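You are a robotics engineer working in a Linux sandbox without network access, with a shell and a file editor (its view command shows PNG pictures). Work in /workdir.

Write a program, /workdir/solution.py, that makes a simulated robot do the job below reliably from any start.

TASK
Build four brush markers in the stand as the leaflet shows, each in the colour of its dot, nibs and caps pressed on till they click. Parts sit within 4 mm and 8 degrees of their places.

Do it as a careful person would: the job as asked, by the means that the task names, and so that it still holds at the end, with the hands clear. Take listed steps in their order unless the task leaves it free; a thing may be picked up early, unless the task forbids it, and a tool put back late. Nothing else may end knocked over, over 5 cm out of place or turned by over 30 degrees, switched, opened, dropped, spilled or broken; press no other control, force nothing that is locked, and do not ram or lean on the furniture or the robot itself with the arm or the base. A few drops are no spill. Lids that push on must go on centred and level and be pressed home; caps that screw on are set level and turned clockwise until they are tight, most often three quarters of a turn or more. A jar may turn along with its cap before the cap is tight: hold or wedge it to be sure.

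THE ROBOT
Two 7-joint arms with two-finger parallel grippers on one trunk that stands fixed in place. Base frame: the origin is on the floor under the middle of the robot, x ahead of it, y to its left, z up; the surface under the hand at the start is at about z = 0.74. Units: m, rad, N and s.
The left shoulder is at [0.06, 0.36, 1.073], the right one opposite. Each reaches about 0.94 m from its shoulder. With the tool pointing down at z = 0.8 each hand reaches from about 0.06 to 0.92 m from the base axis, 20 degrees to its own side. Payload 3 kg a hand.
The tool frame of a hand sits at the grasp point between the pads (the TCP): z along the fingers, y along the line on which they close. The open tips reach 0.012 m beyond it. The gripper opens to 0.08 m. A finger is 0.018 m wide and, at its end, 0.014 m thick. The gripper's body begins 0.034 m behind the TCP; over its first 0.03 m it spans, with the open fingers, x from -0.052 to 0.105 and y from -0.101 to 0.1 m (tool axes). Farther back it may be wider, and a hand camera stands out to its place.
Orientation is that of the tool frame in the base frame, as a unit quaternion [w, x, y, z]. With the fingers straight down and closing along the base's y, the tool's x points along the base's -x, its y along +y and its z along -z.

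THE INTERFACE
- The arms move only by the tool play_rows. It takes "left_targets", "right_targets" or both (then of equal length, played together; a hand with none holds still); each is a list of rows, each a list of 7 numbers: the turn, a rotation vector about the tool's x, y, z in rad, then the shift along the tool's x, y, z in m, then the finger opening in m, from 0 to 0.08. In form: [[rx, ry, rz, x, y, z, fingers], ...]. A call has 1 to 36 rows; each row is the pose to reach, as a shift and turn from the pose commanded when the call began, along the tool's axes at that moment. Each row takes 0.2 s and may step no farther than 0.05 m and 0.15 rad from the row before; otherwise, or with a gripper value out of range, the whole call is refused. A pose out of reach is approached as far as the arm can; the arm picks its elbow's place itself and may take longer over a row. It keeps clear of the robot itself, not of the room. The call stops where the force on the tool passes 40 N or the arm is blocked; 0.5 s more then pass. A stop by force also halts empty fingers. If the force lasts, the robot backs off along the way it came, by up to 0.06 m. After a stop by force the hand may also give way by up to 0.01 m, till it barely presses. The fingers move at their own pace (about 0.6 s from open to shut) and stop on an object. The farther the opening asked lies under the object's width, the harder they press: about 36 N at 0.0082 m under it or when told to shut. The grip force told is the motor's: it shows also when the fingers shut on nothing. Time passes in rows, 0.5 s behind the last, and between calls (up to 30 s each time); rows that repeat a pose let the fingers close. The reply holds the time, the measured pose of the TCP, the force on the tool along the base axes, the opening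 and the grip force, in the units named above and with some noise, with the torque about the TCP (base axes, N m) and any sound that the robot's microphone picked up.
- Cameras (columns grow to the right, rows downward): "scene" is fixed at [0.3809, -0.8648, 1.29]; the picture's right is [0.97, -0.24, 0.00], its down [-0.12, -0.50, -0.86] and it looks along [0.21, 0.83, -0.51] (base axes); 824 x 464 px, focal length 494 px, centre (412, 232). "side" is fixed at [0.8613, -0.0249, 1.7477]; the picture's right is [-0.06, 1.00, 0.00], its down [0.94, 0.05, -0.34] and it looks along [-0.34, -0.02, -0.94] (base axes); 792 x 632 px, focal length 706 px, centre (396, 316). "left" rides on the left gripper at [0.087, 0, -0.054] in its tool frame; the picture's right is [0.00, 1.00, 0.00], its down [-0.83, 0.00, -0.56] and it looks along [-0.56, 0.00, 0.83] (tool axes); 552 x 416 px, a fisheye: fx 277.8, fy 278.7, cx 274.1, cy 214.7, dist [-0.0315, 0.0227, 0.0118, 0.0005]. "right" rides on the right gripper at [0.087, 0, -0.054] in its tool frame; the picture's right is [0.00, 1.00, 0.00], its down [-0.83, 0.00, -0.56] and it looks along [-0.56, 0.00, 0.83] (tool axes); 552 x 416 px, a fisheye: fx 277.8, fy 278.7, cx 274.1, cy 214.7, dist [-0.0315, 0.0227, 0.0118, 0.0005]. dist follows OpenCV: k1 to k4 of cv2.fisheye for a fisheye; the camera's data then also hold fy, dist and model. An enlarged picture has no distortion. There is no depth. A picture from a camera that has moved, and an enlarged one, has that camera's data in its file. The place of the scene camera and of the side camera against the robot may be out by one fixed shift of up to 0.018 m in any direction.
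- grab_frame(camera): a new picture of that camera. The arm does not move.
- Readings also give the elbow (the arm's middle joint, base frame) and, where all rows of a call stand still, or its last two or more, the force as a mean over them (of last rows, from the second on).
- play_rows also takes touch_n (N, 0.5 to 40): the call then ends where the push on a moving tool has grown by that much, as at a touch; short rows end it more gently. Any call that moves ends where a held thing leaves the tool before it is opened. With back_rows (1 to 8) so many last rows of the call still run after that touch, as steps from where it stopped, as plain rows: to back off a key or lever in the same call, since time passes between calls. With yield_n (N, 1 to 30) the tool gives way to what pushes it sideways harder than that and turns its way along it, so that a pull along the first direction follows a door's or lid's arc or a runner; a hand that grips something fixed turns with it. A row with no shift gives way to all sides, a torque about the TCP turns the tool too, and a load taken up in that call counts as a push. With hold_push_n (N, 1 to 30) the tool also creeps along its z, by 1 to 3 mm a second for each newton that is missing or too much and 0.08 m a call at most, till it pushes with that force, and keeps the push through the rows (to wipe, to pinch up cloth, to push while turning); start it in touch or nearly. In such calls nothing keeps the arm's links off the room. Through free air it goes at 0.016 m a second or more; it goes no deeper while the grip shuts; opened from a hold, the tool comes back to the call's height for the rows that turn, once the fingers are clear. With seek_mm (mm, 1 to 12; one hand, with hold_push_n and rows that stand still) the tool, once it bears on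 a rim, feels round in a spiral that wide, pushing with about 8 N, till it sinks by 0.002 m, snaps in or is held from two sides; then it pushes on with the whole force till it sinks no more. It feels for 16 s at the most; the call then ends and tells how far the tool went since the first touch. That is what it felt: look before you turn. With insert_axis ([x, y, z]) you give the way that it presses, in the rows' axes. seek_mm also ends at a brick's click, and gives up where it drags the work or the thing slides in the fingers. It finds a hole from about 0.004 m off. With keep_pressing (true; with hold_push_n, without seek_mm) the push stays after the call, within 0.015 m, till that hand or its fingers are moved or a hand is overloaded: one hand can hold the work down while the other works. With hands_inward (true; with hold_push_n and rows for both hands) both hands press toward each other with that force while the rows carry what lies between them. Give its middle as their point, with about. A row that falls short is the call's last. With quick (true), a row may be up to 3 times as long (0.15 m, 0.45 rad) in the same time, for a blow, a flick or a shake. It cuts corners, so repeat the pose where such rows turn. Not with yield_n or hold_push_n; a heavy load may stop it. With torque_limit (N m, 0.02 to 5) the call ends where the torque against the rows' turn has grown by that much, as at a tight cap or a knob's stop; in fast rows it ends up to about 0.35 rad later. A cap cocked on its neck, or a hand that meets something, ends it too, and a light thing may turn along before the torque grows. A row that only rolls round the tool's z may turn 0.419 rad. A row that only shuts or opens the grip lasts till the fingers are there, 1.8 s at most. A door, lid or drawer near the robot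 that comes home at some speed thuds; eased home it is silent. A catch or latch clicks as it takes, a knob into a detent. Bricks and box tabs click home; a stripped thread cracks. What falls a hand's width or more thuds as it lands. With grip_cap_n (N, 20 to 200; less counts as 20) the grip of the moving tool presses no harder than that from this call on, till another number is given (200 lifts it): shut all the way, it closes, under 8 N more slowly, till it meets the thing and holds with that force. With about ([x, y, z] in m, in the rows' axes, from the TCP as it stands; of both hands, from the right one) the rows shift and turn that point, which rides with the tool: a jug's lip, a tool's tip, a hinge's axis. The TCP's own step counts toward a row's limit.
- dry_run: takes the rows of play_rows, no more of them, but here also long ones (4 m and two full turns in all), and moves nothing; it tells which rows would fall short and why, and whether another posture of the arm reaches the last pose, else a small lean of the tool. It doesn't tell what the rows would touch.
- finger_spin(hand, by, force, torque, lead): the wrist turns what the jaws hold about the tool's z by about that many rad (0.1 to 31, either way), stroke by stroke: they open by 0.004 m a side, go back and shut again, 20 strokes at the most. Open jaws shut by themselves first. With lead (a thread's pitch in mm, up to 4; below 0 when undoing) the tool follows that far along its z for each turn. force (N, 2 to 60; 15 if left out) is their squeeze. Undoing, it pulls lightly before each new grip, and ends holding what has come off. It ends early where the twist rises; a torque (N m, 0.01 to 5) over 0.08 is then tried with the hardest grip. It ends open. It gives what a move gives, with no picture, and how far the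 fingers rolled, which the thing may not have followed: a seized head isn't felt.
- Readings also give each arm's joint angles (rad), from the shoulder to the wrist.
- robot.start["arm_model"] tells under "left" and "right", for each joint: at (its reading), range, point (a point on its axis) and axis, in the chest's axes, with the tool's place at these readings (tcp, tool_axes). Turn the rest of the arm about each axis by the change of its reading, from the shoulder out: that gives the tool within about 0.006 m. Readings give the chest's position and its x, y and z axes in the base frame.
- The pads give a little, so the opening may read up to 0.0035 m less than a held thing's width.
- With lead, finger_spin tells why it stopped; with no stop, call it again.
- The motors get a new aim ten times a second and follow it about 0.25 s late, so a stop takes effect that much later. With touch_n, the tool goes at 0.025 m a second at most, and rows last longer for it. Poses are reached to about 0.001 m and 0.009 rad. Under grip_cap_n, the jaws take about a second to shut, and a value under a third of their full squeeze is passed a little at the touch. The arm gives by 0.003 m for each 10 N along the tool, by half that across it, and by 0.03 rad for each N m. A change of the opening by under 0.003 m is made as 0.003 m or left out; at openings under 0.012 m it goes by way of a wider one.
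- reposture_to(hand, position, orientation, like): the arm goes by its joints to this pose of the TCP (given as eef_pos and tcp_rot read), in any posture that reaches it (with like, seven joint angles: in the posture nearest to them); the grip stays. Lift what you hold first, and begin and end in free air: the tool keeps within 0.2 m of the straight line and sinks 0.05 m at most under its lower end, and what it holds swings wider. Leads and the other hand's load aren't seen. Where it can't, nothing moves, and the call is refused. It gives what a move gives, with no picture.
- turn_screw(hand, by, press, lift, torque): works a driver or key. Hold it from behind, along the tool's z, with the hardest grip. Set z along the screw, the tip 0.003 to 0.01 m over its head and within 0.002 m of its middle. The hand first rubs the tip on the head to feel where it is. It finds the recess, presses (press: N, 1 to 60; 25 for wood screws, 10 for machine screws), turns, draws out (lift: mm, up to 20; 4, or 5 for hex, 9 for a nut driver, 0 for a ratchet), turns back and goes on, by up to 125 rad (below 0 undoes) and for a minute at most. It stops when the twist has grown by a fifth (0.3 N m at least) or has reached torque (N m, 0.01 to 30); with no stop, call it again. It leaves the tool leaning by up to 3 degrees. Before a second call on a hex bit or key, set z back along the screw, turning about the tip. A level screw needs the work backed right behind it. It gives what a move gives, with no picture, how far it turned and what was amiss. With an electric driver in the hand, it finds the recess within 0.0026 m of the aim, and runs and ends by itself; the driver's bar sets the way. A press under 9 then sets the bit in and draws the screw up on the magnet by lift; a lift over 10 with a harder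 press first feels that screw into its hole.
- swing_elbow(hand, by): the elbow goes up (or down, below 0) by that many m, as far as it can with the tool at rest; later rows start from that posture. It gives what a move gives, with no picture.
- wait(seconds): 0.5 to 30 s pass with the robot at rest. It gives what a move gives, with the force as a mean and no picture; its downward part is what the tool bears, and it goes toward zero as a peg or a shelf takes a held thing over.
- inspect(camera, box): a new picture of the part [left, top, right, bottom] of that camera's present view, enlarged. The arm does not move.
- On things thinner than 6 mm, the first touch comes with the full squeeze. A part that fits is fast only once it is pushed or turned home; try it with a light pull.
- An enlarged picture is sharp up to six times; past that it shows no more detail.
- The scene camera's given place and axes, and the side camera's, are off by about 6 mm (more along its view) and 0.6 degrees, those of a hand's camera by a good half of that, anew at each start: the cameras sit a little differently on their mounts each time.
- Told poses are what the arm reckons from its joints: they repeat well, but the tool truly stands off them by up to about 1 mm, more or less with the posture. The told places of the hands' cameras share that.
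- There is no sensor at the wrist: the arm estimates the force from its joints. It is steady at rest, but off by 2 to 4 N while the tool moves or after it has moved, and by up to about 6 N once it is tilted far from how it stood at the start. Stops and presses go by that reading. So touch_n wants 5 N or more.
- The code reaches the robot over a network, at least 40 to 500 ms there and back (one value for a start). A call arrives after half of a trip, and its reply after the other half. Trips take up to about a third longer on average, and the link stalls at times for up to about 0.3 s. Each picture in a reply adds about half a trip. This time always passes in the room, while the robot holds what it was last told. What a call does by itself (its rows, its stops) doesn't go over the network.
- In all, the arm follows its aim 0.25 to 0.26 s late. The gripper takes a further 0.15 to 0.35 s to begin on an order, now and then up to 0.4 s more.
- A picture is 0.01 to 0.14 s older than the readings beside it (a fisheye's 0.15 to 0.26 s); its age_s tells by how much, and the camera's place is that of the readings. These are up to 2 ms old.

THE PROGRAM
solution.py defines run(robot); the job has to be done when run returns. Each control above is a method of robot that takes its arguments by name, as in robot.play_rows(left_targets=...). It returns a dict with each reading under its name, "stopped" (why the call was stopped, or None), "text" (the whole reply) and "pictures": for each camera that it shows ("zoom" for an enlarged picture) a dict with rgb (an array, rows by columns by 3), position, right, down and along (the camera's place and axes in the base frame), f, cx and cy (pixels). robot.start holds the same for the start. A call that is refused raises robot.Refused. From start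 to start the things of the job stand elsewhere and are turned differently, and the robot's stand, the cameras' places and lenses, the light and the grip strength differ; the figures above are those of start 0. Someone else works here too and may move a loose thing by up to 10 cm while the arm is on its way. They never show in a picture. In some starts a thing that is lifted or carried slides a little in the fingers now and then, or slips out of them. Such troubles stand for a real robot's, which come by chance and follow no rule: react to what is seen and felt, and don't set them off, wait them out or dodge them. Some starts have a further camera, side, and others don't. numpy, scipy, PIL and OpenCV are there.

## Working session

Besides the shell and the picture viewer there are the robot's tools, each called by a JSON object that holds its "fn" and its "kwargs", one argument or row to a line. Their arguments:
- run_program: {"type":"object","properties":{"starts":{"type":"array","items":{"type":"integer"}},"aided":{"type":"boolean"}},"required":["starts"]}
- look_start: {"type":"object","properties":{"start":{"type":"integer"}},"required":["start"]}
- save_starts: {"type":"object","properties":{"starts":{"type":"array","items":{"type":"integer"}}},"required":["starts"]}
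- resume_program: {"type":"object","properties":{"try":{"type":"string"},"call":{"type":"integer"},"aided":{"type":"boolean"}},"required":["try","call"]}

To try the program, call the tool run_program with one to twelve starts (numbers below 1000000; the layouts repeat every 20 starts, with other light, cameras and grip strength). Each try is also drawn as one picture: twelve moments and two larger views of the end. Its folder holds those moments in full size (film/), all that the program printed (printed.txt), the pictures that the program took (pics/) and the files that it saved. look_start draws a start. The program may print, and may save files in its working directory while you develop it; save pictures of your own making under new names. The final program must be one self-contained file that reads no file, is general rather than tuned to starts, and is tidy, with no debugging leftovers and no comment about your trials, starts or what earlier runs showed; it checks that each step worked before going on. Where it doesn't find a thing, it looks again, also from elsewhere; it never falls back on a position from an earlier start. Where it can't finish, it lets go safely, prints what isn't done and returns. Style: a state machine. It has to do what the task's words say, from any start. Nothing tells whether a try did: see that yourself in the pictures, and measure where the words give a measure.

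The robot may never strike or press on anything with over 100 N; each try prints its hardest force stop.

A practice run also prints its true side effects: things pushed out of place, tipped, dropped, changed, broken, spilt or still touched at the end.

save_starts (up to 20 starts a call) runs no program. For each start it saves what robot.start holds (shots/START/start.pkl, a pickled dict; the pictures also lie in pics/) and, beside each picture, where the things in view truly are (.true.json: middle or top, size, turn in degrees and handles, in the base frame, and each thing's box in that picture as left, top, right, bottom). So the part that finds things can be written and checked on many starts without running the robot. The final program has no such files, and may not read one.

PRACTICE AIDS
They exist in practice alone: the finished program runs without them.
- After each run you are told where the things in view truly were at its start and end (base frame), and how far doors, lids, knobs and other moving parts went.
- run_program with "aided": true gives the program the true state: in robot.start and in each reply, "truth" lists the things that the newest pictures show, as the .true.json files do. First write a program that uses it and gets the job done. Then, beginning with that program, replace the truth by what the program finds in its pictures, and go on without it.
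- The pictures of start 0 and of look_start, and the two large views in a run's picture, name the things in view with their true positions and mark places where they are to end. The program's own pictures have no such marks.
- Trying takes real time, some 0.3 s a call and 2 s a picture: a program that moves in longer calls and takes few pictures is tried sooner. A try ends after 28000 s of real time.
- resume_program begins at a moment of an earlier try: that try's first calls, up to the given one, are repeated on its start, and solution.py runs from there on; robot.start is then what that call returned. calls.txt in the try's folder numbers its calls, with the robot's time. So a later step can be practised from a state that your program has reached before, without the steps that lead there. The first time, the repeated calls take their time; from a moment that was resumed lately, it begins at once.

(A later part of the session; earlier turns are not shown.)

View /workdir/runs/024_start119/film.png

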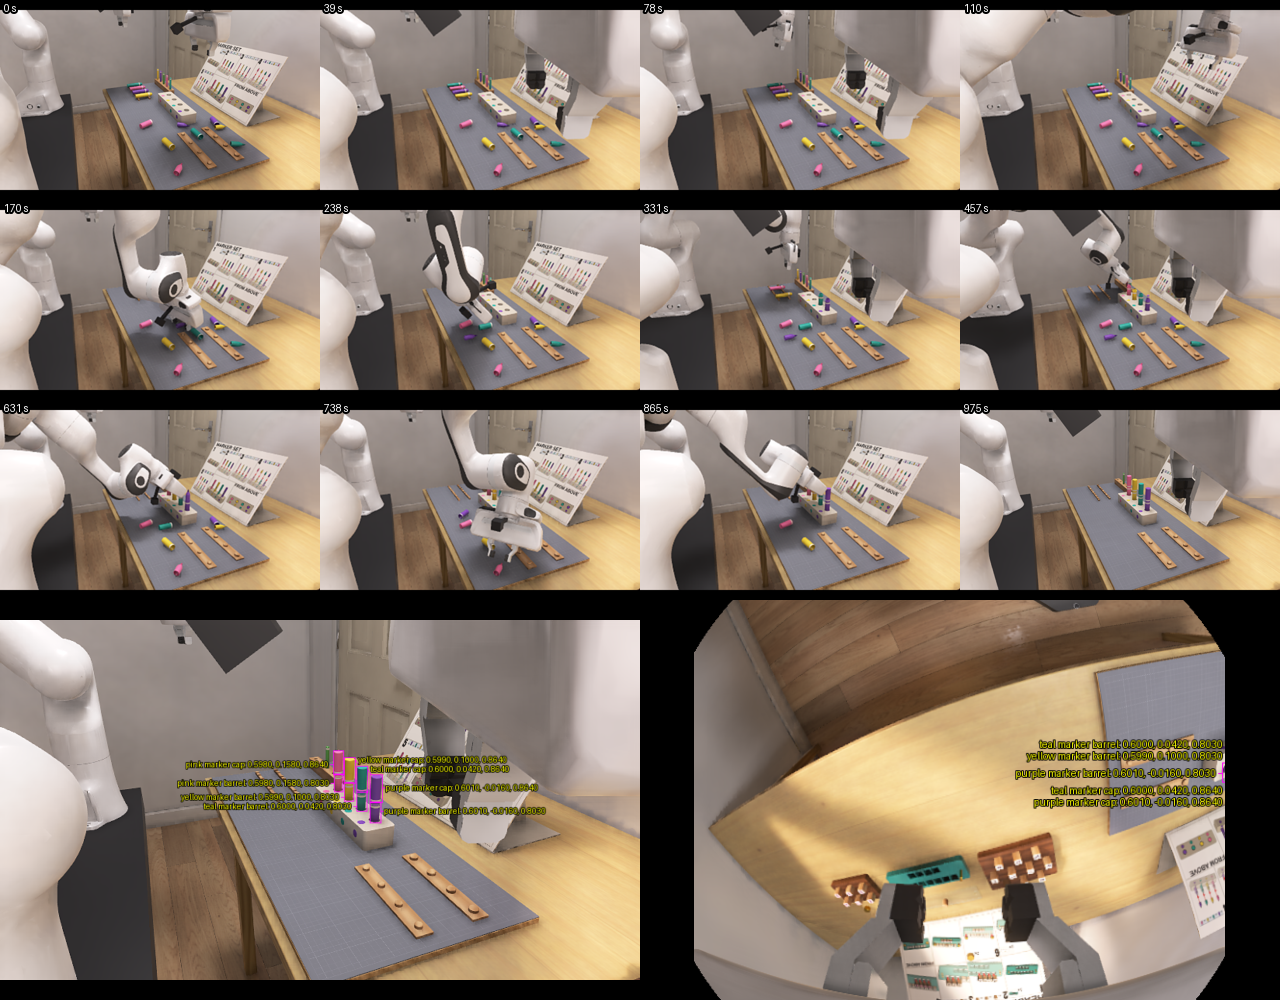

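{"fn": "run_program", "kwargs": {
  "starts": [120,121,122,123,124,125,126,127,128,129]
}}

```text
start 120: the program ran to its end; ended at 909 s after 535 calls; force stops 0; side effects: none; picture: runs/025_start120/film.png
truly, at the start (base frame, m): pink marker barrel middle [0.556, 0.219, 0.77], turned 90.0 degrees; pink ink cartridge middle [0.7, 0.149, 0.8], turned 90.0 degrees; yellow marker barrel middle [0.556, 0.109, 0.77], turned 90.0 degrees; yellow ink cartridge middle [0.7, 0.281, 0.8], turned 90.0 degrees; teal marker barrel middle [0.556, 0.274, 0.77], turned 90.0 degrees; teal ink cartridge middle [0.7, 0.105, 0.8], turned 90.0 degrees; purple marker barrel middle [0.556, 0.164, 0.77], turned 90.0 degrees; purple ink cartridge middle [0.7, 0.237, 0.8], turned 90.0 degrees; pink brush nib middle [0.55, -0.397, 0.76], turned 137.0 degrees; pink marker cap middle [0.516, -0.291, 0.763], turned -47.0 degrees; yellow brush nib middle [0.587, -0.224, 0.761], turned -109.0 degrees; yellow marker cap middle [0.643, -0.406, 0.763], turned 1.0 degrees; teal brush nib middle [0.766, -0.348, 0.761], turned 100.0 degrees; teal marker cap middle [0.767, -0.401, 0.762], turned 34.0 degrees; purple brush nib middle [0.486, -0.457, 0.76], turned -146.0 degrees; purple marker cap middle [0.484, -0.218, 0.763], turned 152.0 degrees
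truly, at the end (base frame, m): pink marker barrel middle [0.648, 0.007, 0.803], turned 102.0 degrees; pink ink cartridge middle [0.648, 0.007, 0.816], turned 96.0 degrees; yellow marker barrel middle [0.648, -0.051, 0.803], turned 102.0 degrees; yellow ink cartridge middle [0.648, -0.051, 0.816], turned 91.0 degrees; teal marker barrel middle [0.648, -0.108, 0.803], turned 105.0 degrees; teal ink cartridge middle [0.648, -0.108, 0.816], turned 106.0 degrees; purple marker barrel middle [0.648, -0.167, 0.803], turned 102.0 degrees; purple ink cartridge middle [0.648, -0.167, 0.816], turned 95.0 degrees; pink brush nib middle [0.648, 0.007, 0.862], turned -136.0 degrees; pink marker cap middle [0.648, 0.007, 0.864], turned -166.0 degrees; yellow brush nib middle [0.648, -0.051, 0.862], turned -13.0 degrees; yellow marker cap middle [0.648, -0.051, 0.864], turned 142.0 degrees; teal brush nib middle [0.648, -0.108, 0.862], turned 171.0 degrees; teal marker cap middle [0.648, -0.108, 0.864], turned -169.0 degrees; purple brush nib middle [0.649, -0.167, 0.862], turned -164.0 degrees; purple marker cap middle [0.649, -0.167, 0.864], turned 154.0 degrees
The pink marker is built.
The yellow marker is built.
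The teal marker is built.
The purple marker is built.

start 121: the program ran to its end; ended at 1055 s after 587 calls; force stops 0; side effects: none; picture: runs/025_start121/film.png
truly, at the start (base frame, m): pink marker barrel middle [0.556, 0.219, 0.77], turned 90.0 degrees; pink ink cartridge middle [0.7, 0.149, 0.8], turned 90.0 degrees; yellow marker barrel middle [0.556, 0.109, 0.77], turned 90.0 degrees; yellow ink cartridge middle [0.7, 0.281, 0.8], turned 90.0 degrees; teal marker barrel middle [0.556, 0.274, 0.77], turned 90.0 degrees; teal ink cartridge middle [0.7, 0.105, 0.8], turned 90.0 degrees; purple marker barrel middle [0.556, 0.164, 0.77], turned 90.0 degrees; purple ink cartridge middle [0.7, 0.237, 0.8], turned 90.0 degrees; pink brush nib middle [0.754, -0.192, 0.76], turned 48.0 degrees; pink marker cap middle [0.763, -0.115, 0.762], turned 73.0 degrees; yellow brush nib middle [0.717, -0.288, 0.76], turned -3.0 degrees; yellow marker cap middle [0.485, -0.337, 0.763], turned 76.0 degrees; teal brush nib middle [0.632, -0.317, 0.761], turned -160.0 degrees; teal marker cap middle [0.636, -0.236, 0.763], turned -176.0 degrees; purple brush nib middle [0.635, -0.357, 0.76], turned -54.0 degrees; purple marker cap middle [0.53, -0.139, 0.763], turned 124.0 degrees
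truly, at the end (base frame, m): pink marker barrel middle [0.649, 0.008, 0.803], turned 76.0 degrees; pink ink cartridge middle [0.649, 0.007, 0.816], turned 91.0 degrees; yellow marker barrel middle [0.648, -0.05, 0.803], turned 104.0 degrees; yellow ink cartridge middle [0.647, -0.05, 0.816], turned 93.0 degrees; teal marker barrel middle [0.648, -0.109, 0.803], turned 94.0 degrees; teal ink cartridge middle [0.648, -0.11, 0.816], turned 93.0 degrees; purple marker barrel middle [0.648, -0.167, 0.803], turned 106.0 degrees; purple ink cartridge middle [0.648, -0.167, 0.816], turned 92.0 degrees; pink brush nib middle [0.649, 0.008, 0.862], turned 166.0 degrees; pink marker cap middle [0.649, 0.008, 0.864], turned -164.0 degrees; yellow brush nib middle [0.648, -0.05, 0.862], turned 16.0 degrees; yellow marker cap middle [0.648, -0.05, 0.864], turned -158.0 degrees; teal brush nib middle [0.648, -0.109, 0.862], turned 139.0 degrees; teal marker cap middle [0.648, -0.109, 0.864], turned 163.0 degrees; purple brush nib middle [0.648, -0.167, 0.862], turned 72.0 degrees; purple marker cap middle [0.648, -0.167, 0.864], turned 141.0 degrees
The pink marker is built.
The yellow marker is built.
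The teal marker is built.
The purple marker is built.

start 122: the program ran to its end; ended at 1066 s after 566 calls; force stops 0; side effects: none; picture: runs/025_start122/film.png
truly, at the start (base frame, m): pink marker barrel middle [0.406, 0.319, 0.77], turned 90.0 degrees; pink ink cartridge middle [0.55, 0.249, 0.8], turned 90.0 degrees; yellow marker barrel middle [0.406, 0.209, 0.77], turned 90.0 degrees; yellow ink cartridge middle [0.55, 0.381, 0.8], turned 90.0 degrees; teal marker barrel middle [0.406, 0.374, 0.77], turned 90.0 degrees; teal ink cartridge middle [0.55, 0.205, 0.8], turned 90.0 degrees; purple marker barrel middle [0.406, 0.264, 0.77], turned 90.0 degrees; purple ink cartridge middle [0.55, 0.337, 0.8], turned 90.0 degrees; pink brush nib middle [0.309, -0.225, 0.76], turned 105.0 degrees; pink marker cap middle [0.554, -0.019, 0.763], turned 98.0 degrees; yellow brush nib middle [0.587, -0.237, 0.76], turned 23.0 degrees; yellow marker cap middle [0.314, -0.108, 0.763], turned 29.0 degrees; teal brush nib middle [0.373, -0.322, 0.761], turned 124.0 degrees; teal marker cap middle [0.563, -0.148, 0.763], turned 179.0 degrees; purple brush nib middle [0.646, -0.323, 0.749], turned 157.0 degrees; purple marker cap middle [0.338, -0.306, 0.763], turned -11.0 degrees
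truly, at the end (base frame, m): pink marker barrel middle [0.498, 0.108, 0.803], turned 103.0 degrees; pink ink cartridge middle [0.498, 0.107, 0.816], turned 91.0 degrees; yellow marker barrel middle [0.498, 0.049, 0.803], turned 105.0 degrees; yellow ink cartridge middle [0.498, 0.049, 0.816], turned 91.0 degrees; teal marker barrel middle [0.499, -0.009, 0.803], turned 105.0 degrees; teal ink cartridge middle [0.499, -0.009, 0.816], turned 105.0 degrees; purple marker barrel middle [0.499, -0.067, 0.803], turned 105.0 degrees; purple ink cartridge middle [0.498, -0.067, 0.816], turned 92.0 degrees; pink brush nib middle [0.498, 0.108, 0.862], turned -165.0 degrees; pink marker cap middle [0.498, 0.108, 0.864], turned 154.0 degrees; yellow brush nib middle [0.499, 0.049, 0.862], turned -165.0 degrees; yellow marker cap middle [0.499, 0.049, 0.864], turned -157.0 degrees; teal brush nib middle [0.499, -0.009, 0.862], turned -146.0 degrees; teal marker cap middle [0.499, -0.009, 0.864], turned -104.0 degrees; purple brush nib middle [0.499, -0.067, 0.862], turned 61.0 degrees; purple marker cap middle [0.499, -0.067, 0.864], turned 168.0 degrees
The pink marker is built.
The yellow marker is built.
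The teal marker is built.
The purple marker is built.

start 123: the program ran to its end; ended at 919 s after 512 calls; force stops 0; side effects: none; picture: runs/025_start123/film.png
truly, at the start (base frame, m): pink marker barrel middle [0.506, 0.269, 0.77], turned 90.0 degrees; pink ink cartridge middle [0.65, 0.199, 0.8], turned 90.0 degrees; yellow marker barrel middle [0.506, 0.159, 0.77], turned 90.0 degrees; yellow ink cartridge middle [0.65, 0.331, 0.8], turned 90.0 degrees; teal marker barrel middle [0.506, 0.324, 0.77], turned 90.0 degrees; teal ink cartridge middle [0.65, 0.155, 0.8], turned 90.0 degrees; purple marker barrel middle [0.506, 0.214, 0.77], turned 90.0 degrees; purple ink cartridge middle [0.65, 0.287, 0.8], turned 90.0 degrees; pink brush nib middle [0.472, -0.336, 0.761], turned -114.0 degrees; pink marker cap middle [0.479, -0.274, 0.762], turned -63.0 degrees; yellow brush nib middle [0.471, -0.386, 0.761], turned -21.0 degrees; yellow marker cap middle [0.68, -0.114, 0.762], turned -5.0 degrees; teal brush nib middle [0.413, -0.166, 0.761], turned 85.0 degrees; teal marker cap middle [0.482, -0.069, 0.762], turned 20.0 degrees; purple brush nib middle [0.481, -0.112, 0.761], turned -67.0 degrees; purple marker cap middle [0.494, -0.024, 0.762], turned 33.0 degrees
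truly, at the end (base frame, m): pink marker barrel middle [0.598, 0.058, 0.803], turned 101.0 degrees; pink ink cartridge middle [0.598, 0.057, 0.816], turned 96.0 degrees; yellow marker barrel middle [0.598, 0.0, 0.803], turned 94.0 degrees; yellow ink cartridge middle [0.599, 0.0, 0.816], turned 99.0 degrees; teal marker barrel middle [0.599, -0.058, 0.803], turned 102.0 degrees; teal ink cartridge middle [0.598, -0.058, 0.816], turned 102.0 degrees; purple marker barrel middle [0.598, -0.117, 0.803], turned 101.0 degrees; purple ink cartridge middle [0.598, -0.117, 0.816], turned 91.0 degrees; pink brush nib middle [0.598, 0.058, 0.862], turned -164.0 degrees; pink marker cap middle [0.598, 0.058, 0.864], turned 167.0 degrees; yellow brush nib middle [0.598, 0.0, 0.862], turned -163.0 degrees; yellow marker cap middle [0.598, 0.0, 0.864], turned 163.0 degrees; teal brush nib middle [0.599, -0.058, 0.862], turned -166.0 degrees; teal marker cap middle [0.599, -0.058, 0.864], turned 165.0 degrees; purple brush nib middle [0.598, -0.117, 0.862], turned 84.0 degrees; purple marker cap middle [0.598, -0.117, 0.864], turned 176.0 degrees
The pink marker is built.
The yellow marker is built.
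The teal marker is built.
The purple marker is built.

start 124: the program ran to its end; ended at 1033 s after 598 calls; force stops 0; side effects: none; picture: runs/025_start124/film.png
truly, at the start (base frame, m): pink marker barrel middle [0.406, 0.219, 0.77], turned 90.0 degrees; pink ink cartridge middle [0.55, 0.149, 0.8], turned 90.0 degrees; yellow marker barrel middle [0.406, 0.109, 0.77], turned 90.0 degrees; yellow ink cartridge middle [0.55, 0.281, 0.8], turned 90.0 degrees; teal marker barrel middle [0.406, 0.274, 0.77], turned 90.0 degrees; teal ink cartridge middle [0.55, 0.105, 0.8], turned 90.0 degrees; purple marker barrel middle [0.406, 0.164, 0.77], turned 90.0 degrees; purple ink cartridge middle [0.55, 0.237, 0.8], turned 90.0 degrees; pink brush nib middle [0.369, -0.007, 0.76], turned 164.0 degrees; pink marker cap middle [0.475, -0.581, 0.751], turned 91.0 degrees; yellow brush nib middle [0.617, -0.424, 0.761], turned -70.0 degrees; yellow marker cap middle [0.333, -0.286, 0.763], turned -8.0 degrees; teal brush nib middle [0.475, -0.248, 0.761], turned 59.0 degrees; teal marker cap middle [0.596, -0.242, 0.763], turned -159.0 degrees; purple brush nib middle [0.391, -0.366, 0.761], turned 65.0 degrees; purple marker cap middle [0.575, -0.397, 0.763], turned 125.0 degrees
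truly, at the end (base frame, m): pink marker barrel middle [0.498, 0.008, 0.803], turned 101.0 degrees; pink ink cartridge middle [0.498, 0.008, 0.816], turned 91.0 degrees; yellow marker barrel middle [0.498, -0.051, 0.803], turned -168.0 degrees; yellow ink cartridge middle [0.499, -0.051, 0.816], turned 91.0 degrees; teal marker barrel middle [0.498, -0.109, 0.803], turned 107.0 degrees; teal ink cartridge middle [0.499, -0.109, 0.816], turned 105.0 degrees; purple marker barrel middle [0.498, -0.166, 0.803], turned 47.0 degrees; purple ink cartridge middle [0.499, -0.166, 0.816], turned 88.0 degrees; pink brush nib middle [0.498, 0.008, 0.862], turned -164.0 degrees; pink marker cap middle [0.498, 0.008, 0.864], turned -118.0 degrees; yellow brush nib middle [0.498, -0.051, 0.862], turned 165.0 degrees; yellow marker cap middle [0.498, -0.051, 0.864], turned 178.0 degrees; teal brush nib middle [0.498, -0.109, 0.862], turned -177.0 degrees; teal marker cap middle [0.498, -0.109, 0.864], turned 141.0 degrees; purple brush nib middle [0.498, -0.166, 0.862], turned 105.0 degrees; purple marker cap middle [0.498, -0.166, 0.864], turned -165.0 degrees
The pink marker is built.
The yellow marker is built.
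The teal marker is built.
The purple marker is built.

start 125: the program ran to its end; ended at 1021 s after 546 calls; force stops 0; side effects: none; picture: runs/025_start125/film.png
truly, at the start (base frame, m): pink marker barrel middle [0.556, 0.419, 0.77], turned 90.0 degrees; pink ink cartridge middle [0.7, 0.349, 0.8], turned 90.0 degrees; yellow marker barrel middle [0.556, 0.309, 0.77], turned 90.0 degrees; yellow ink cartridge middle [0.7, 0.481, 0.8], turned 90.0 degrees; teal marker barrel middle [0.556, 0.474, 0.77], turned 90.0 degrees; teal ink cartridge middle [0.7, 0.305, 0.8], turned 90.0 degrees; purple marker barrel middle [0.556, 0.364, 0.77], turned 90.0 degrees; purple ink cartridge middle [0.7, 0.437, 0.8], turned 90.0 degrees; pink brush nib middle [0.725, -0.049, 0.76], turned -68.0 degrees; pink marker cap middle [0.704, 0.022, 0.763], turned -70.0 degrees; yellow brush nib middle [0.72, -0.174, 0.76], turned -52.0 degrees; yellow marker cap middle [0.57, 0.043, 0.763], turned 41.0 degrees; teal brush nib middle [0.512, -0.224, 0.761], turned 54.0 degrees; teal marker cap middle [0.565, 0.15, 0.763], turned -77.0 degrees; purple brush nib middle [0.619, -0.119, 0.761], turned 56.0 degrees; purple marker cap middle [0.455, -0.074, 0.763], turned 140.0 degrees
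truly, at the end (base frame, m): pink marker barrel middle [0.648, 0.208, 0.803], turned 105.0 degrees; pink ink cartridge middle [0.648, 0.207, 0.816], turned 97.0 degrees; yellow marker barrel middle [0.648, 0.15, 0.803], turned 97.0 degrees; yellow ink cartridge middle [0.648, 0.15, 0.816], turned 97.0 degrees; teal marker barrel middle [0.648, 0.091, 0.803], turned 102.0 degrees; teal ink cartridge middle [0.647, 0.092, 0.816], turned 100.0 degrees; purple marker barrel middle [0.647, 0.033, 0.803], turned 107.0 degrees; purple ink cartridge middle [0.647, 0.033, 0.816], turned 81.0 degrees; pink brush nib middle [0.648, 0.208, 0.862], turned 165.0 degrees; pink marker cap middle [0.648, 0.208, 0.864], turned -135.0 degrees; yellow brush nib middle [0.648, 0.15, 0.862], turned -134.0 degrees; yellow marker cap middle [0.648, 0.15, 0.864], turned -165.0 degrees; teal brush nib middle [0.648, 0.091, 0.862], turned 154.0 degrees; teal marker cap middle [0.648, 0.091, 0.864], turned -134.0 degrees; purple brush nib middle [0.647, 0.033, 0.862], turned 165.0 degrees; purple marker cap middle [0.647, 0.033, 0.864], turned 156.0 degrees
The pink marker is built.
The yellow marker is built.
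The teal marker is built.
The purple marker is built.

start 126: the program ran to its end; ended at 1110 s after 579 calls; force stops 0; side effects: none; picture: runs/025_start126/film.png
truly, at the start (base frame, m): pink marker barrel middle [0.506, 0.419, 0.77], turned 90.0 degrees; pink ink cartridge middle [0.65, 0.349, 0.8], turned 90.0 degrees; yellow marker barrel middle [0.506, 0.309, 0.77], turned 90.0 degrees; yellow ink cartridge middle [0.65, 0.481, 0.8], turned 90.0 degrees; teal marker barrel middle [0.506, 0.474, 0.77], turned 90.0 degrees; teal ink cartridge middle [0.65, 0.305, 0.8], turned 90.0 degrees; purple marker barrel middle [0.506, 0.364, 0.77], turned 90.0 degrees; purple ink cartridge middle [0.65, 0.437, 0.8], turned 90.0 degrees; pink brush nib middle [0.511, 0.178, 0.76], turned 145.0 degrees; pink marker cap middle [0.723, -0.149, 0.762], turned 88.0 degrees; yellow brush nib middle [0.458, 0.055, 0.76], turned -115.0 degrees; yellow marker cap middle [0.523, 0.084, 0.763], turned 38.0 degrees; teal brush nib middle [0.735, -0.186, 0.752], turned 56.0 degrees; teal marker cap middle [0.478, -0.188, 0.763], turned 32.0 degrees; purple brush nib middle [0.498, -0.126, 0.761], turned 83.0 degrees; purple marker cap middle [0.484, -0.039, 0.763], turned -150.0 degrees
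truly, at the end (base frame, m): pink marker barrel middle [0.598, 0.208, 0.803], turned 106.0 degrees; pink ink cartridge middle [0.598, 0.208, 0.816], turned 85.0 degrees; yellow marker barrel middle [0.598, 0.15, 0.803], turned 105.0 degrees; yellow ink cartridge middle [0.598, 0.15, 0.816], turned 81.0 degrees; teal marker barrel middle [0.598, 0.092, 0.803], turned 102.0 degrees; teal ink cartridge middle [0.598, 0.091, 0.816], turned 109.0 degrees; purple marker barrel middle [0.598, 0.034, 0.803], turned 106.0 degrees; purple ink cartridge middle [0.598, 0.034, 0.816], turned 87.0 degrees; pink brush nib middle [0.598, 0.208, 0.862], turned -126.0 degrees; pink marker cap middle [0.598, 0.208, 0.864], turned -165.0 degrees; yellow brush nib middle [0.598, 0.15, 0.862], turned -170.0 degrees; yellow marker cap middle [0.598, 0.15, 0.864], turned -135.0 degrees; teal brush nib middle [0.598, 0.092, 0.862], turned -116.0 degrees; teal marker cap middle [0.598, 0.092, 0.864], turned -163.0 degrees; purple brush nib middle [0.598, 0.034, 0.862], turned 171.0 degrees; purple marker cap middle [0.598, 0.034, 0.864], turned -163.0 degrees
The pink marker is built.
The yellow marker is built.
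The teal marker is built.
The purple marker is built.

start 127: the program ran to its end; ended at 940 s after 532 calls; force stops 0; side effects: none; picture: runs/025_start127/film.png
truly, at the start (base frame, m): pink marker barrel middle [0.456, 0.318, 0.77], turned 90.0 degrees; pink ink cartridge middle [0.6, 0.249, 0.8], turned 90.0 degrees; yellow marker barrel middle [0.456, 0.208, 0.77], turned 90.0 degrees; yellow ink cartridge middle [0.6, 0.381, 0.8], turned 90.0 degrees; teal marker barrel middle [0.456, 0.373, 0.77], turned 90.0 degrees; teal ink cartridge middle [0.6, 0.205, 0.8], turned 90.0 degrees; purple marker barrel middle [0.456, 0.263, 0.77], turned 90.0 degrees; purple ink cartridge middle [0.6, 0.337, 0.8], turned 90.0 degrees; pink brush nib middle [0.438, -0.219, 0.761], turned -134.0 degrees; pink marker cap middle [0.426, -0.352, 0.762], turned 53.0 degrees; yellow brush nib middle [0.58, -0.197, 0.766], turned 12.0 degrees; yellow marker cap middle [0.611, -0.13, 0.762], turned 0.0 degrees; teal brush nib middle [0.431, 0.154, 0.761], turned 32.0 degrees; teal marker cap middle [0.438, -0.135, 0.762], turned 52.0 degrees; purple brush nib middle [0.626, -0.176, 0.761], turned 54.0 degrees; purple marker cap middle [0.375, -0.119, 0.762], turned 69.0 degrees
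truly, at the end (base frame, m): pink marker barrel middle [0.549, 0.107, 0.803], turned 102.0 degrees; pink ink cartridge middle [0.549, 0.107, 0.816], turned 96.0 degrees; yellow marker barrel middle [0.548, 0.05, 0.803], turned 102.0 degrees; yellow ink cartridge middle [0.548, 0.049, 0.816], turned 103.0 degrees; teal marker barrel middle [0.548, -0.009, 0.803], turned 103.0 degrees; teal ink cartridge middle [0.548, -0.008, 0.816], turned 97.0 degrees; purple marker barrel middle [0.548, -0.067, 0.803], turned 101.0 degrees; purple ink cartridge middle [0.548, -0.067, 0.816], turned 94.0 degrees; pink brush nib middle [0.549, 0.107, 0.862], turned -163.0 degrees; pink marker cap middle [0.549, 0.107, 0.864], turned 167.0 degrees; yellow brush nib middle [0.548, 0.05, 0.862], turned -167.0 degrees; yellow marker cap middle [0.548, 0.05, 0.864], turned -167.0 degrees; teal brush nib middle [0.549, -0.009, 0.862], turned 173.0 degrees; teal marker cap middle [0.549, -0.009, 0.864], turned -165.0 degrees; purple brush nib middle [0.548, -0.067, 0.862], turned -159.0 degrees; purple marker cap middle [0.548, -0.067, 0.864], turned 166.0 degrees
The pink marker is built.
The yellow marker is built.
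The teal marker is built.
The purple marker is built.

start 128: the program ran to its end; ended at 928 s after 511 calls; force stops 0; side effects: none; picture: runs/025_start128/film.png
truly, at the start (base frame, m): pink marker barrel middle [0.556, 0.318, 0.77], turned 90.0 degrees; pink ink cartridge middle [0.7, 0.249, 0.8], turned 90.0 degrees; yellow marker barrel middle [0.556, 0.208, 0.77], turned 90.0 degrees; yellow ink cartridge middle [0.7, 0.381, 0.8], turned 90.0 degrees; teal marker barrel middle [0.556, 0.373, 0.77], turned 90.0 degrees; teal ink cartridge middle [0.7, 0.205, 0.8], turned 90.0 degrees; purple marker barrel middle [0.556, 0.263, 0.77], turned 90.0 degrees; purple ink cartridge middle [0.7, 0.337, 0.8], turned 90.0 degrees; pink brush nib middle [0.572, 0.086, 0.761], turned -45.0 degrees; pink marker cap middle [0.486, -0.226, 0.762], turned 33.0 degrees; yellow brush nib middle [0.744, -0.148, 0.761], turned 25.0 degrees; yellow marker cap middle [0.508, -0.118, 0.762], turned 34.0 degrees; teal brush nib middle [0.736, -0.192, 0.761], turned -61.0 degrees; teal marker cap middle [0.631, -0.135, 0.762], turned 36.0 degrees; purple brush nib middle [0.579, -0.125, 0.761], turned -65.0 degrees; purple marker cap middle [0.481, -0.338, 0.762], turned 22.0 degrees
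truly, at the end (base frame, m): pink marker barrel middle [0.648, 0.107, 0.803], turned 102.0 degrees; pink ink cartridge middle [0.648, 0.107, 0.816], turned 95.0 degrees; yellow marker barrel middle [0.648, 0.049, 0.803], turned 103.0 degrees; yellow ink cartridge middle [0.647, 0.049, 0.816], turned 92.0 degrees; teal marker barrel middle [0.648, -0.009, 0.803], turned 102.0 degrees; teal ink cartridge middle [0.648, -0.009, 0.816], turned 98.0 degrees; purple marker barrel middle [0.648, -0.067, 0.803], turned 101.0 degrees; purple ink cartridge middle [0.648, -0.067, 0.816], turned 96.0 degrees; pink brush nib middle [0.648, 0.107, 0.862], turned -136.0 degrees; pink marker cap middle [0.648, 0.107, 0.864], turned 167.0 degrees; yellow brush nib middle [0.648, 0.049, 0.862], turned -143.0 degrees; yellow marker cap middle [0.648, 0.049, 0.864], turned 164.0 degrees; teal brush nib middle [0.648, -0.009, 0.862], turned -167.0 degrees; teal marker cap middle [0.648, -0.009, 0.864], turned 158.0 degrees; purple brush nib middle [0.648, -0.067, 0.862], turned 166.0 degrees; purple marker cap middle [0.648, -0.067, 0.864], turned 167.0 degrees
The pink marker is built.
The yellow marker is built.
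The teal marker is built.
The purple marker is built.

start 129: the program ran to its end; ended at 925 s after 522 calls; force stops 0; side effects: none; picture: runs/025_start129/film.png
truly, at the start (base frame, m): pink marker barrel middle [0.506, 0.219, 0.77], turned 90.0 degrees; pink ink cartridge middle [0.65, 0.149, 0.8], turned 90.0 degrees; yellow marker barrel middle [0.506, 0.109, 0.77], turned 90.0 degrees; yellow ink cartridge middle [0.65, 0.281, 0.8], turned 90.0 degrees; teal marker barrel middle [0.506, 0.274, 0.77], turned 90.0 degrees; teal ink cartridge middle [0.65, 0.105, 0.8], turned 90.0 degrees; purple marker barrel middle [0.506, 0.164, 0.77], turned 90.0 degrees; purple ink cartridge middle [0.65, 0.237, 0.8], turned 90.0 degrees; pink brush nib middle [0.489, -0.468, 0.76], turned -64.0 degrees; pink marker cap middle [0.495, -0.406, 0.763], turned -26.0 degrees; yellow brush nib middle [0.447, -0.317, 0.761], turned 139.0 degrees; yellow marker cap middle [0.527, -0.162, 0.763], turned -47.0 degrees; teal brush nib middle [0.453, 0.034, 0.761], turned 3.0 degrees; teal marker cap middle [0.725, -0.323, 0.761], turned 30.0 degrees; purple brush nib middle [0.567, -0.433, 0.76], turned -35.0 degrees; purple marker cap middle [0.662, -0.171, 0.763], turned 124.0 degrees
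truly, at the end (base frame, m): pink marker barrel middle [0.598, 0.008, 0.803], turned 102.0 degrees; pink ink cartridge middle [0.599, 0.008, 0.816], turned 101.0 degrees; yellow marker barrel middle [0.598, -0.051, 0.803], turned 104.0 degrees; yellow ink cartridge middle [0.598, -0.051, 0.816], turned 92.0 degrees; teal marker barrel middle [0.598, -0.109, 0.803], turned 104.0 degrees; teal ink cartridge middle [0.599, -0.108, 0.816], turned 106.0 degrees; purple marker barrel middle [0.598, -0.167, 0.803], turned 102.0 degrees; purple ink cartridge middle [0.598, -0.167, 0.816], turned 101.0 degrees; pink brush nib middle [0.598, 0.008, 0.862], turned -166.0 degrees; pink marker cap middle [0.598, 0.008, 0.864], turned -165.0 degrees; yellow brush nib middle [0.598, -0.051, 0.862], turned -177.0 degrees; yellow marker cap middle [0.598, -0.051, 0.864], turned 95.0 degrees; teal brush nib middle [0.599, -0.109, 0.862], turned -164.0 degrees; teal marker cap middle [0.599, -0.109, 0.864], turned -75.0 degrees; purple brush nib middle [0.598, -0.167, 0.862], turned 165.0 degrees; purple marker cap middle [0.598, -0.167, 0.864], turned 135.0 degrees
The pink marker is built.
The yellow marker is built.
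The teal marker is built.
The purple marker is built.
```

```bash
cd /workdir; md5sum solution.py; ls runs/025_start121/pics | sed -n '5,7p'; python3 - <<'E'
import glob
for d in sorted(glob.glob('runs/02[45]_*')):
    L=[l.split() for l in open(d+'/calls.txt')]
    for i,l in enumerate(L):
        if l[3]=='wait':
            seq=''.join({'play_rows':'r','reposture_to':'P','inspect':'I','wait':'W'}[x[3]] for x in L[i-4:i+8])
            print(d[-3:],l[0],seq,sum(x[3]=='inspect' for x in L[:i]),end=' | ')
E
```

```text
1c3104073cc35f203ae722b723631754  solution.py
000_scene.json
000_scene.png
000_side.json
110 281 rIrrWrrrrrrr 63 | 115 307 rIrrWrrrrrrr 65 | 115 359 rIrrWrrrrrrr 72 | 115 385 rrrrWPIrPrIr 75 | 115 481 rIrrWrrrrrrr 92 | 117 138 rrPrWrrrPIrP 36 | 117 300 IrrrWrPrIrPr 67 | 117 547 rIrrWrrrrrrr 114 | 118 280 rIrrWrrrrrrr 62 | 118 358 rIrrWrrrrrrr 75 | 120 426 rIrrWrrrrrrr 92 | 121 166 IrrrWPIrPrIr 37 | 121 279 rrrPWPIrPPrI 63 | 121 487 rIrrWrrrrrrr 100 | 121 565 rIrrWrrrrrrr 113 | 122 177 rIrrWrrrrrIr 38 | 122 297 rIrrWrrrrrrr 63 | 122 355 rIrrWrrrrrrr 73 | 122 440 rIrrWrrrrrrr 85 | 122 515 rIrrWrrrrrrr 97 | 124 105 rrrrWPIrPrIr 25 | 124 158 rrrrWPIrPrIP 35 | 124 396 rIrrWrrrrrrr 81 | 124 455 rIrrWrrrrrrr 91 | 125 408 rIrrWrrrrrrr 85 | 127 326 rIrrWrrrrrrr 70 | 127 486 rIrrWrrrrrrr 97 | 
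```

```bash
cd /workdir && python3 - <<'E'
import glob,cv2,numpy as np
ims=[]
for s,k in ((115,75),(117,36),(117,67),(121,37),(121,63),(124,25),(124,35)):
    P=sorted(p for p in glob.glob(f'runs/02[45]_start{s}/pics/*.png') if 'zoom' in p)
    col=[cv2.resize(cv2.imread(P[j]),(180,180),interpolation=cv2.INTER_AREA) for j in (k-1,k)] if len(P)>k else [np.zeros((180,180,3),np.uint8)]*2
    print(s,len(P)); im=np.vstack(col); cv2.putText(im,str(s),(4,16),0,.55,(0,0,255),2); ims.append(im)
cv2.imwrite('out/a.jpg',np.hstack(ims))
E
```

```text
115 113
117 120
117 120
121 114
121 114
124 111
124 111
```

View /workdir/out/a.jpg

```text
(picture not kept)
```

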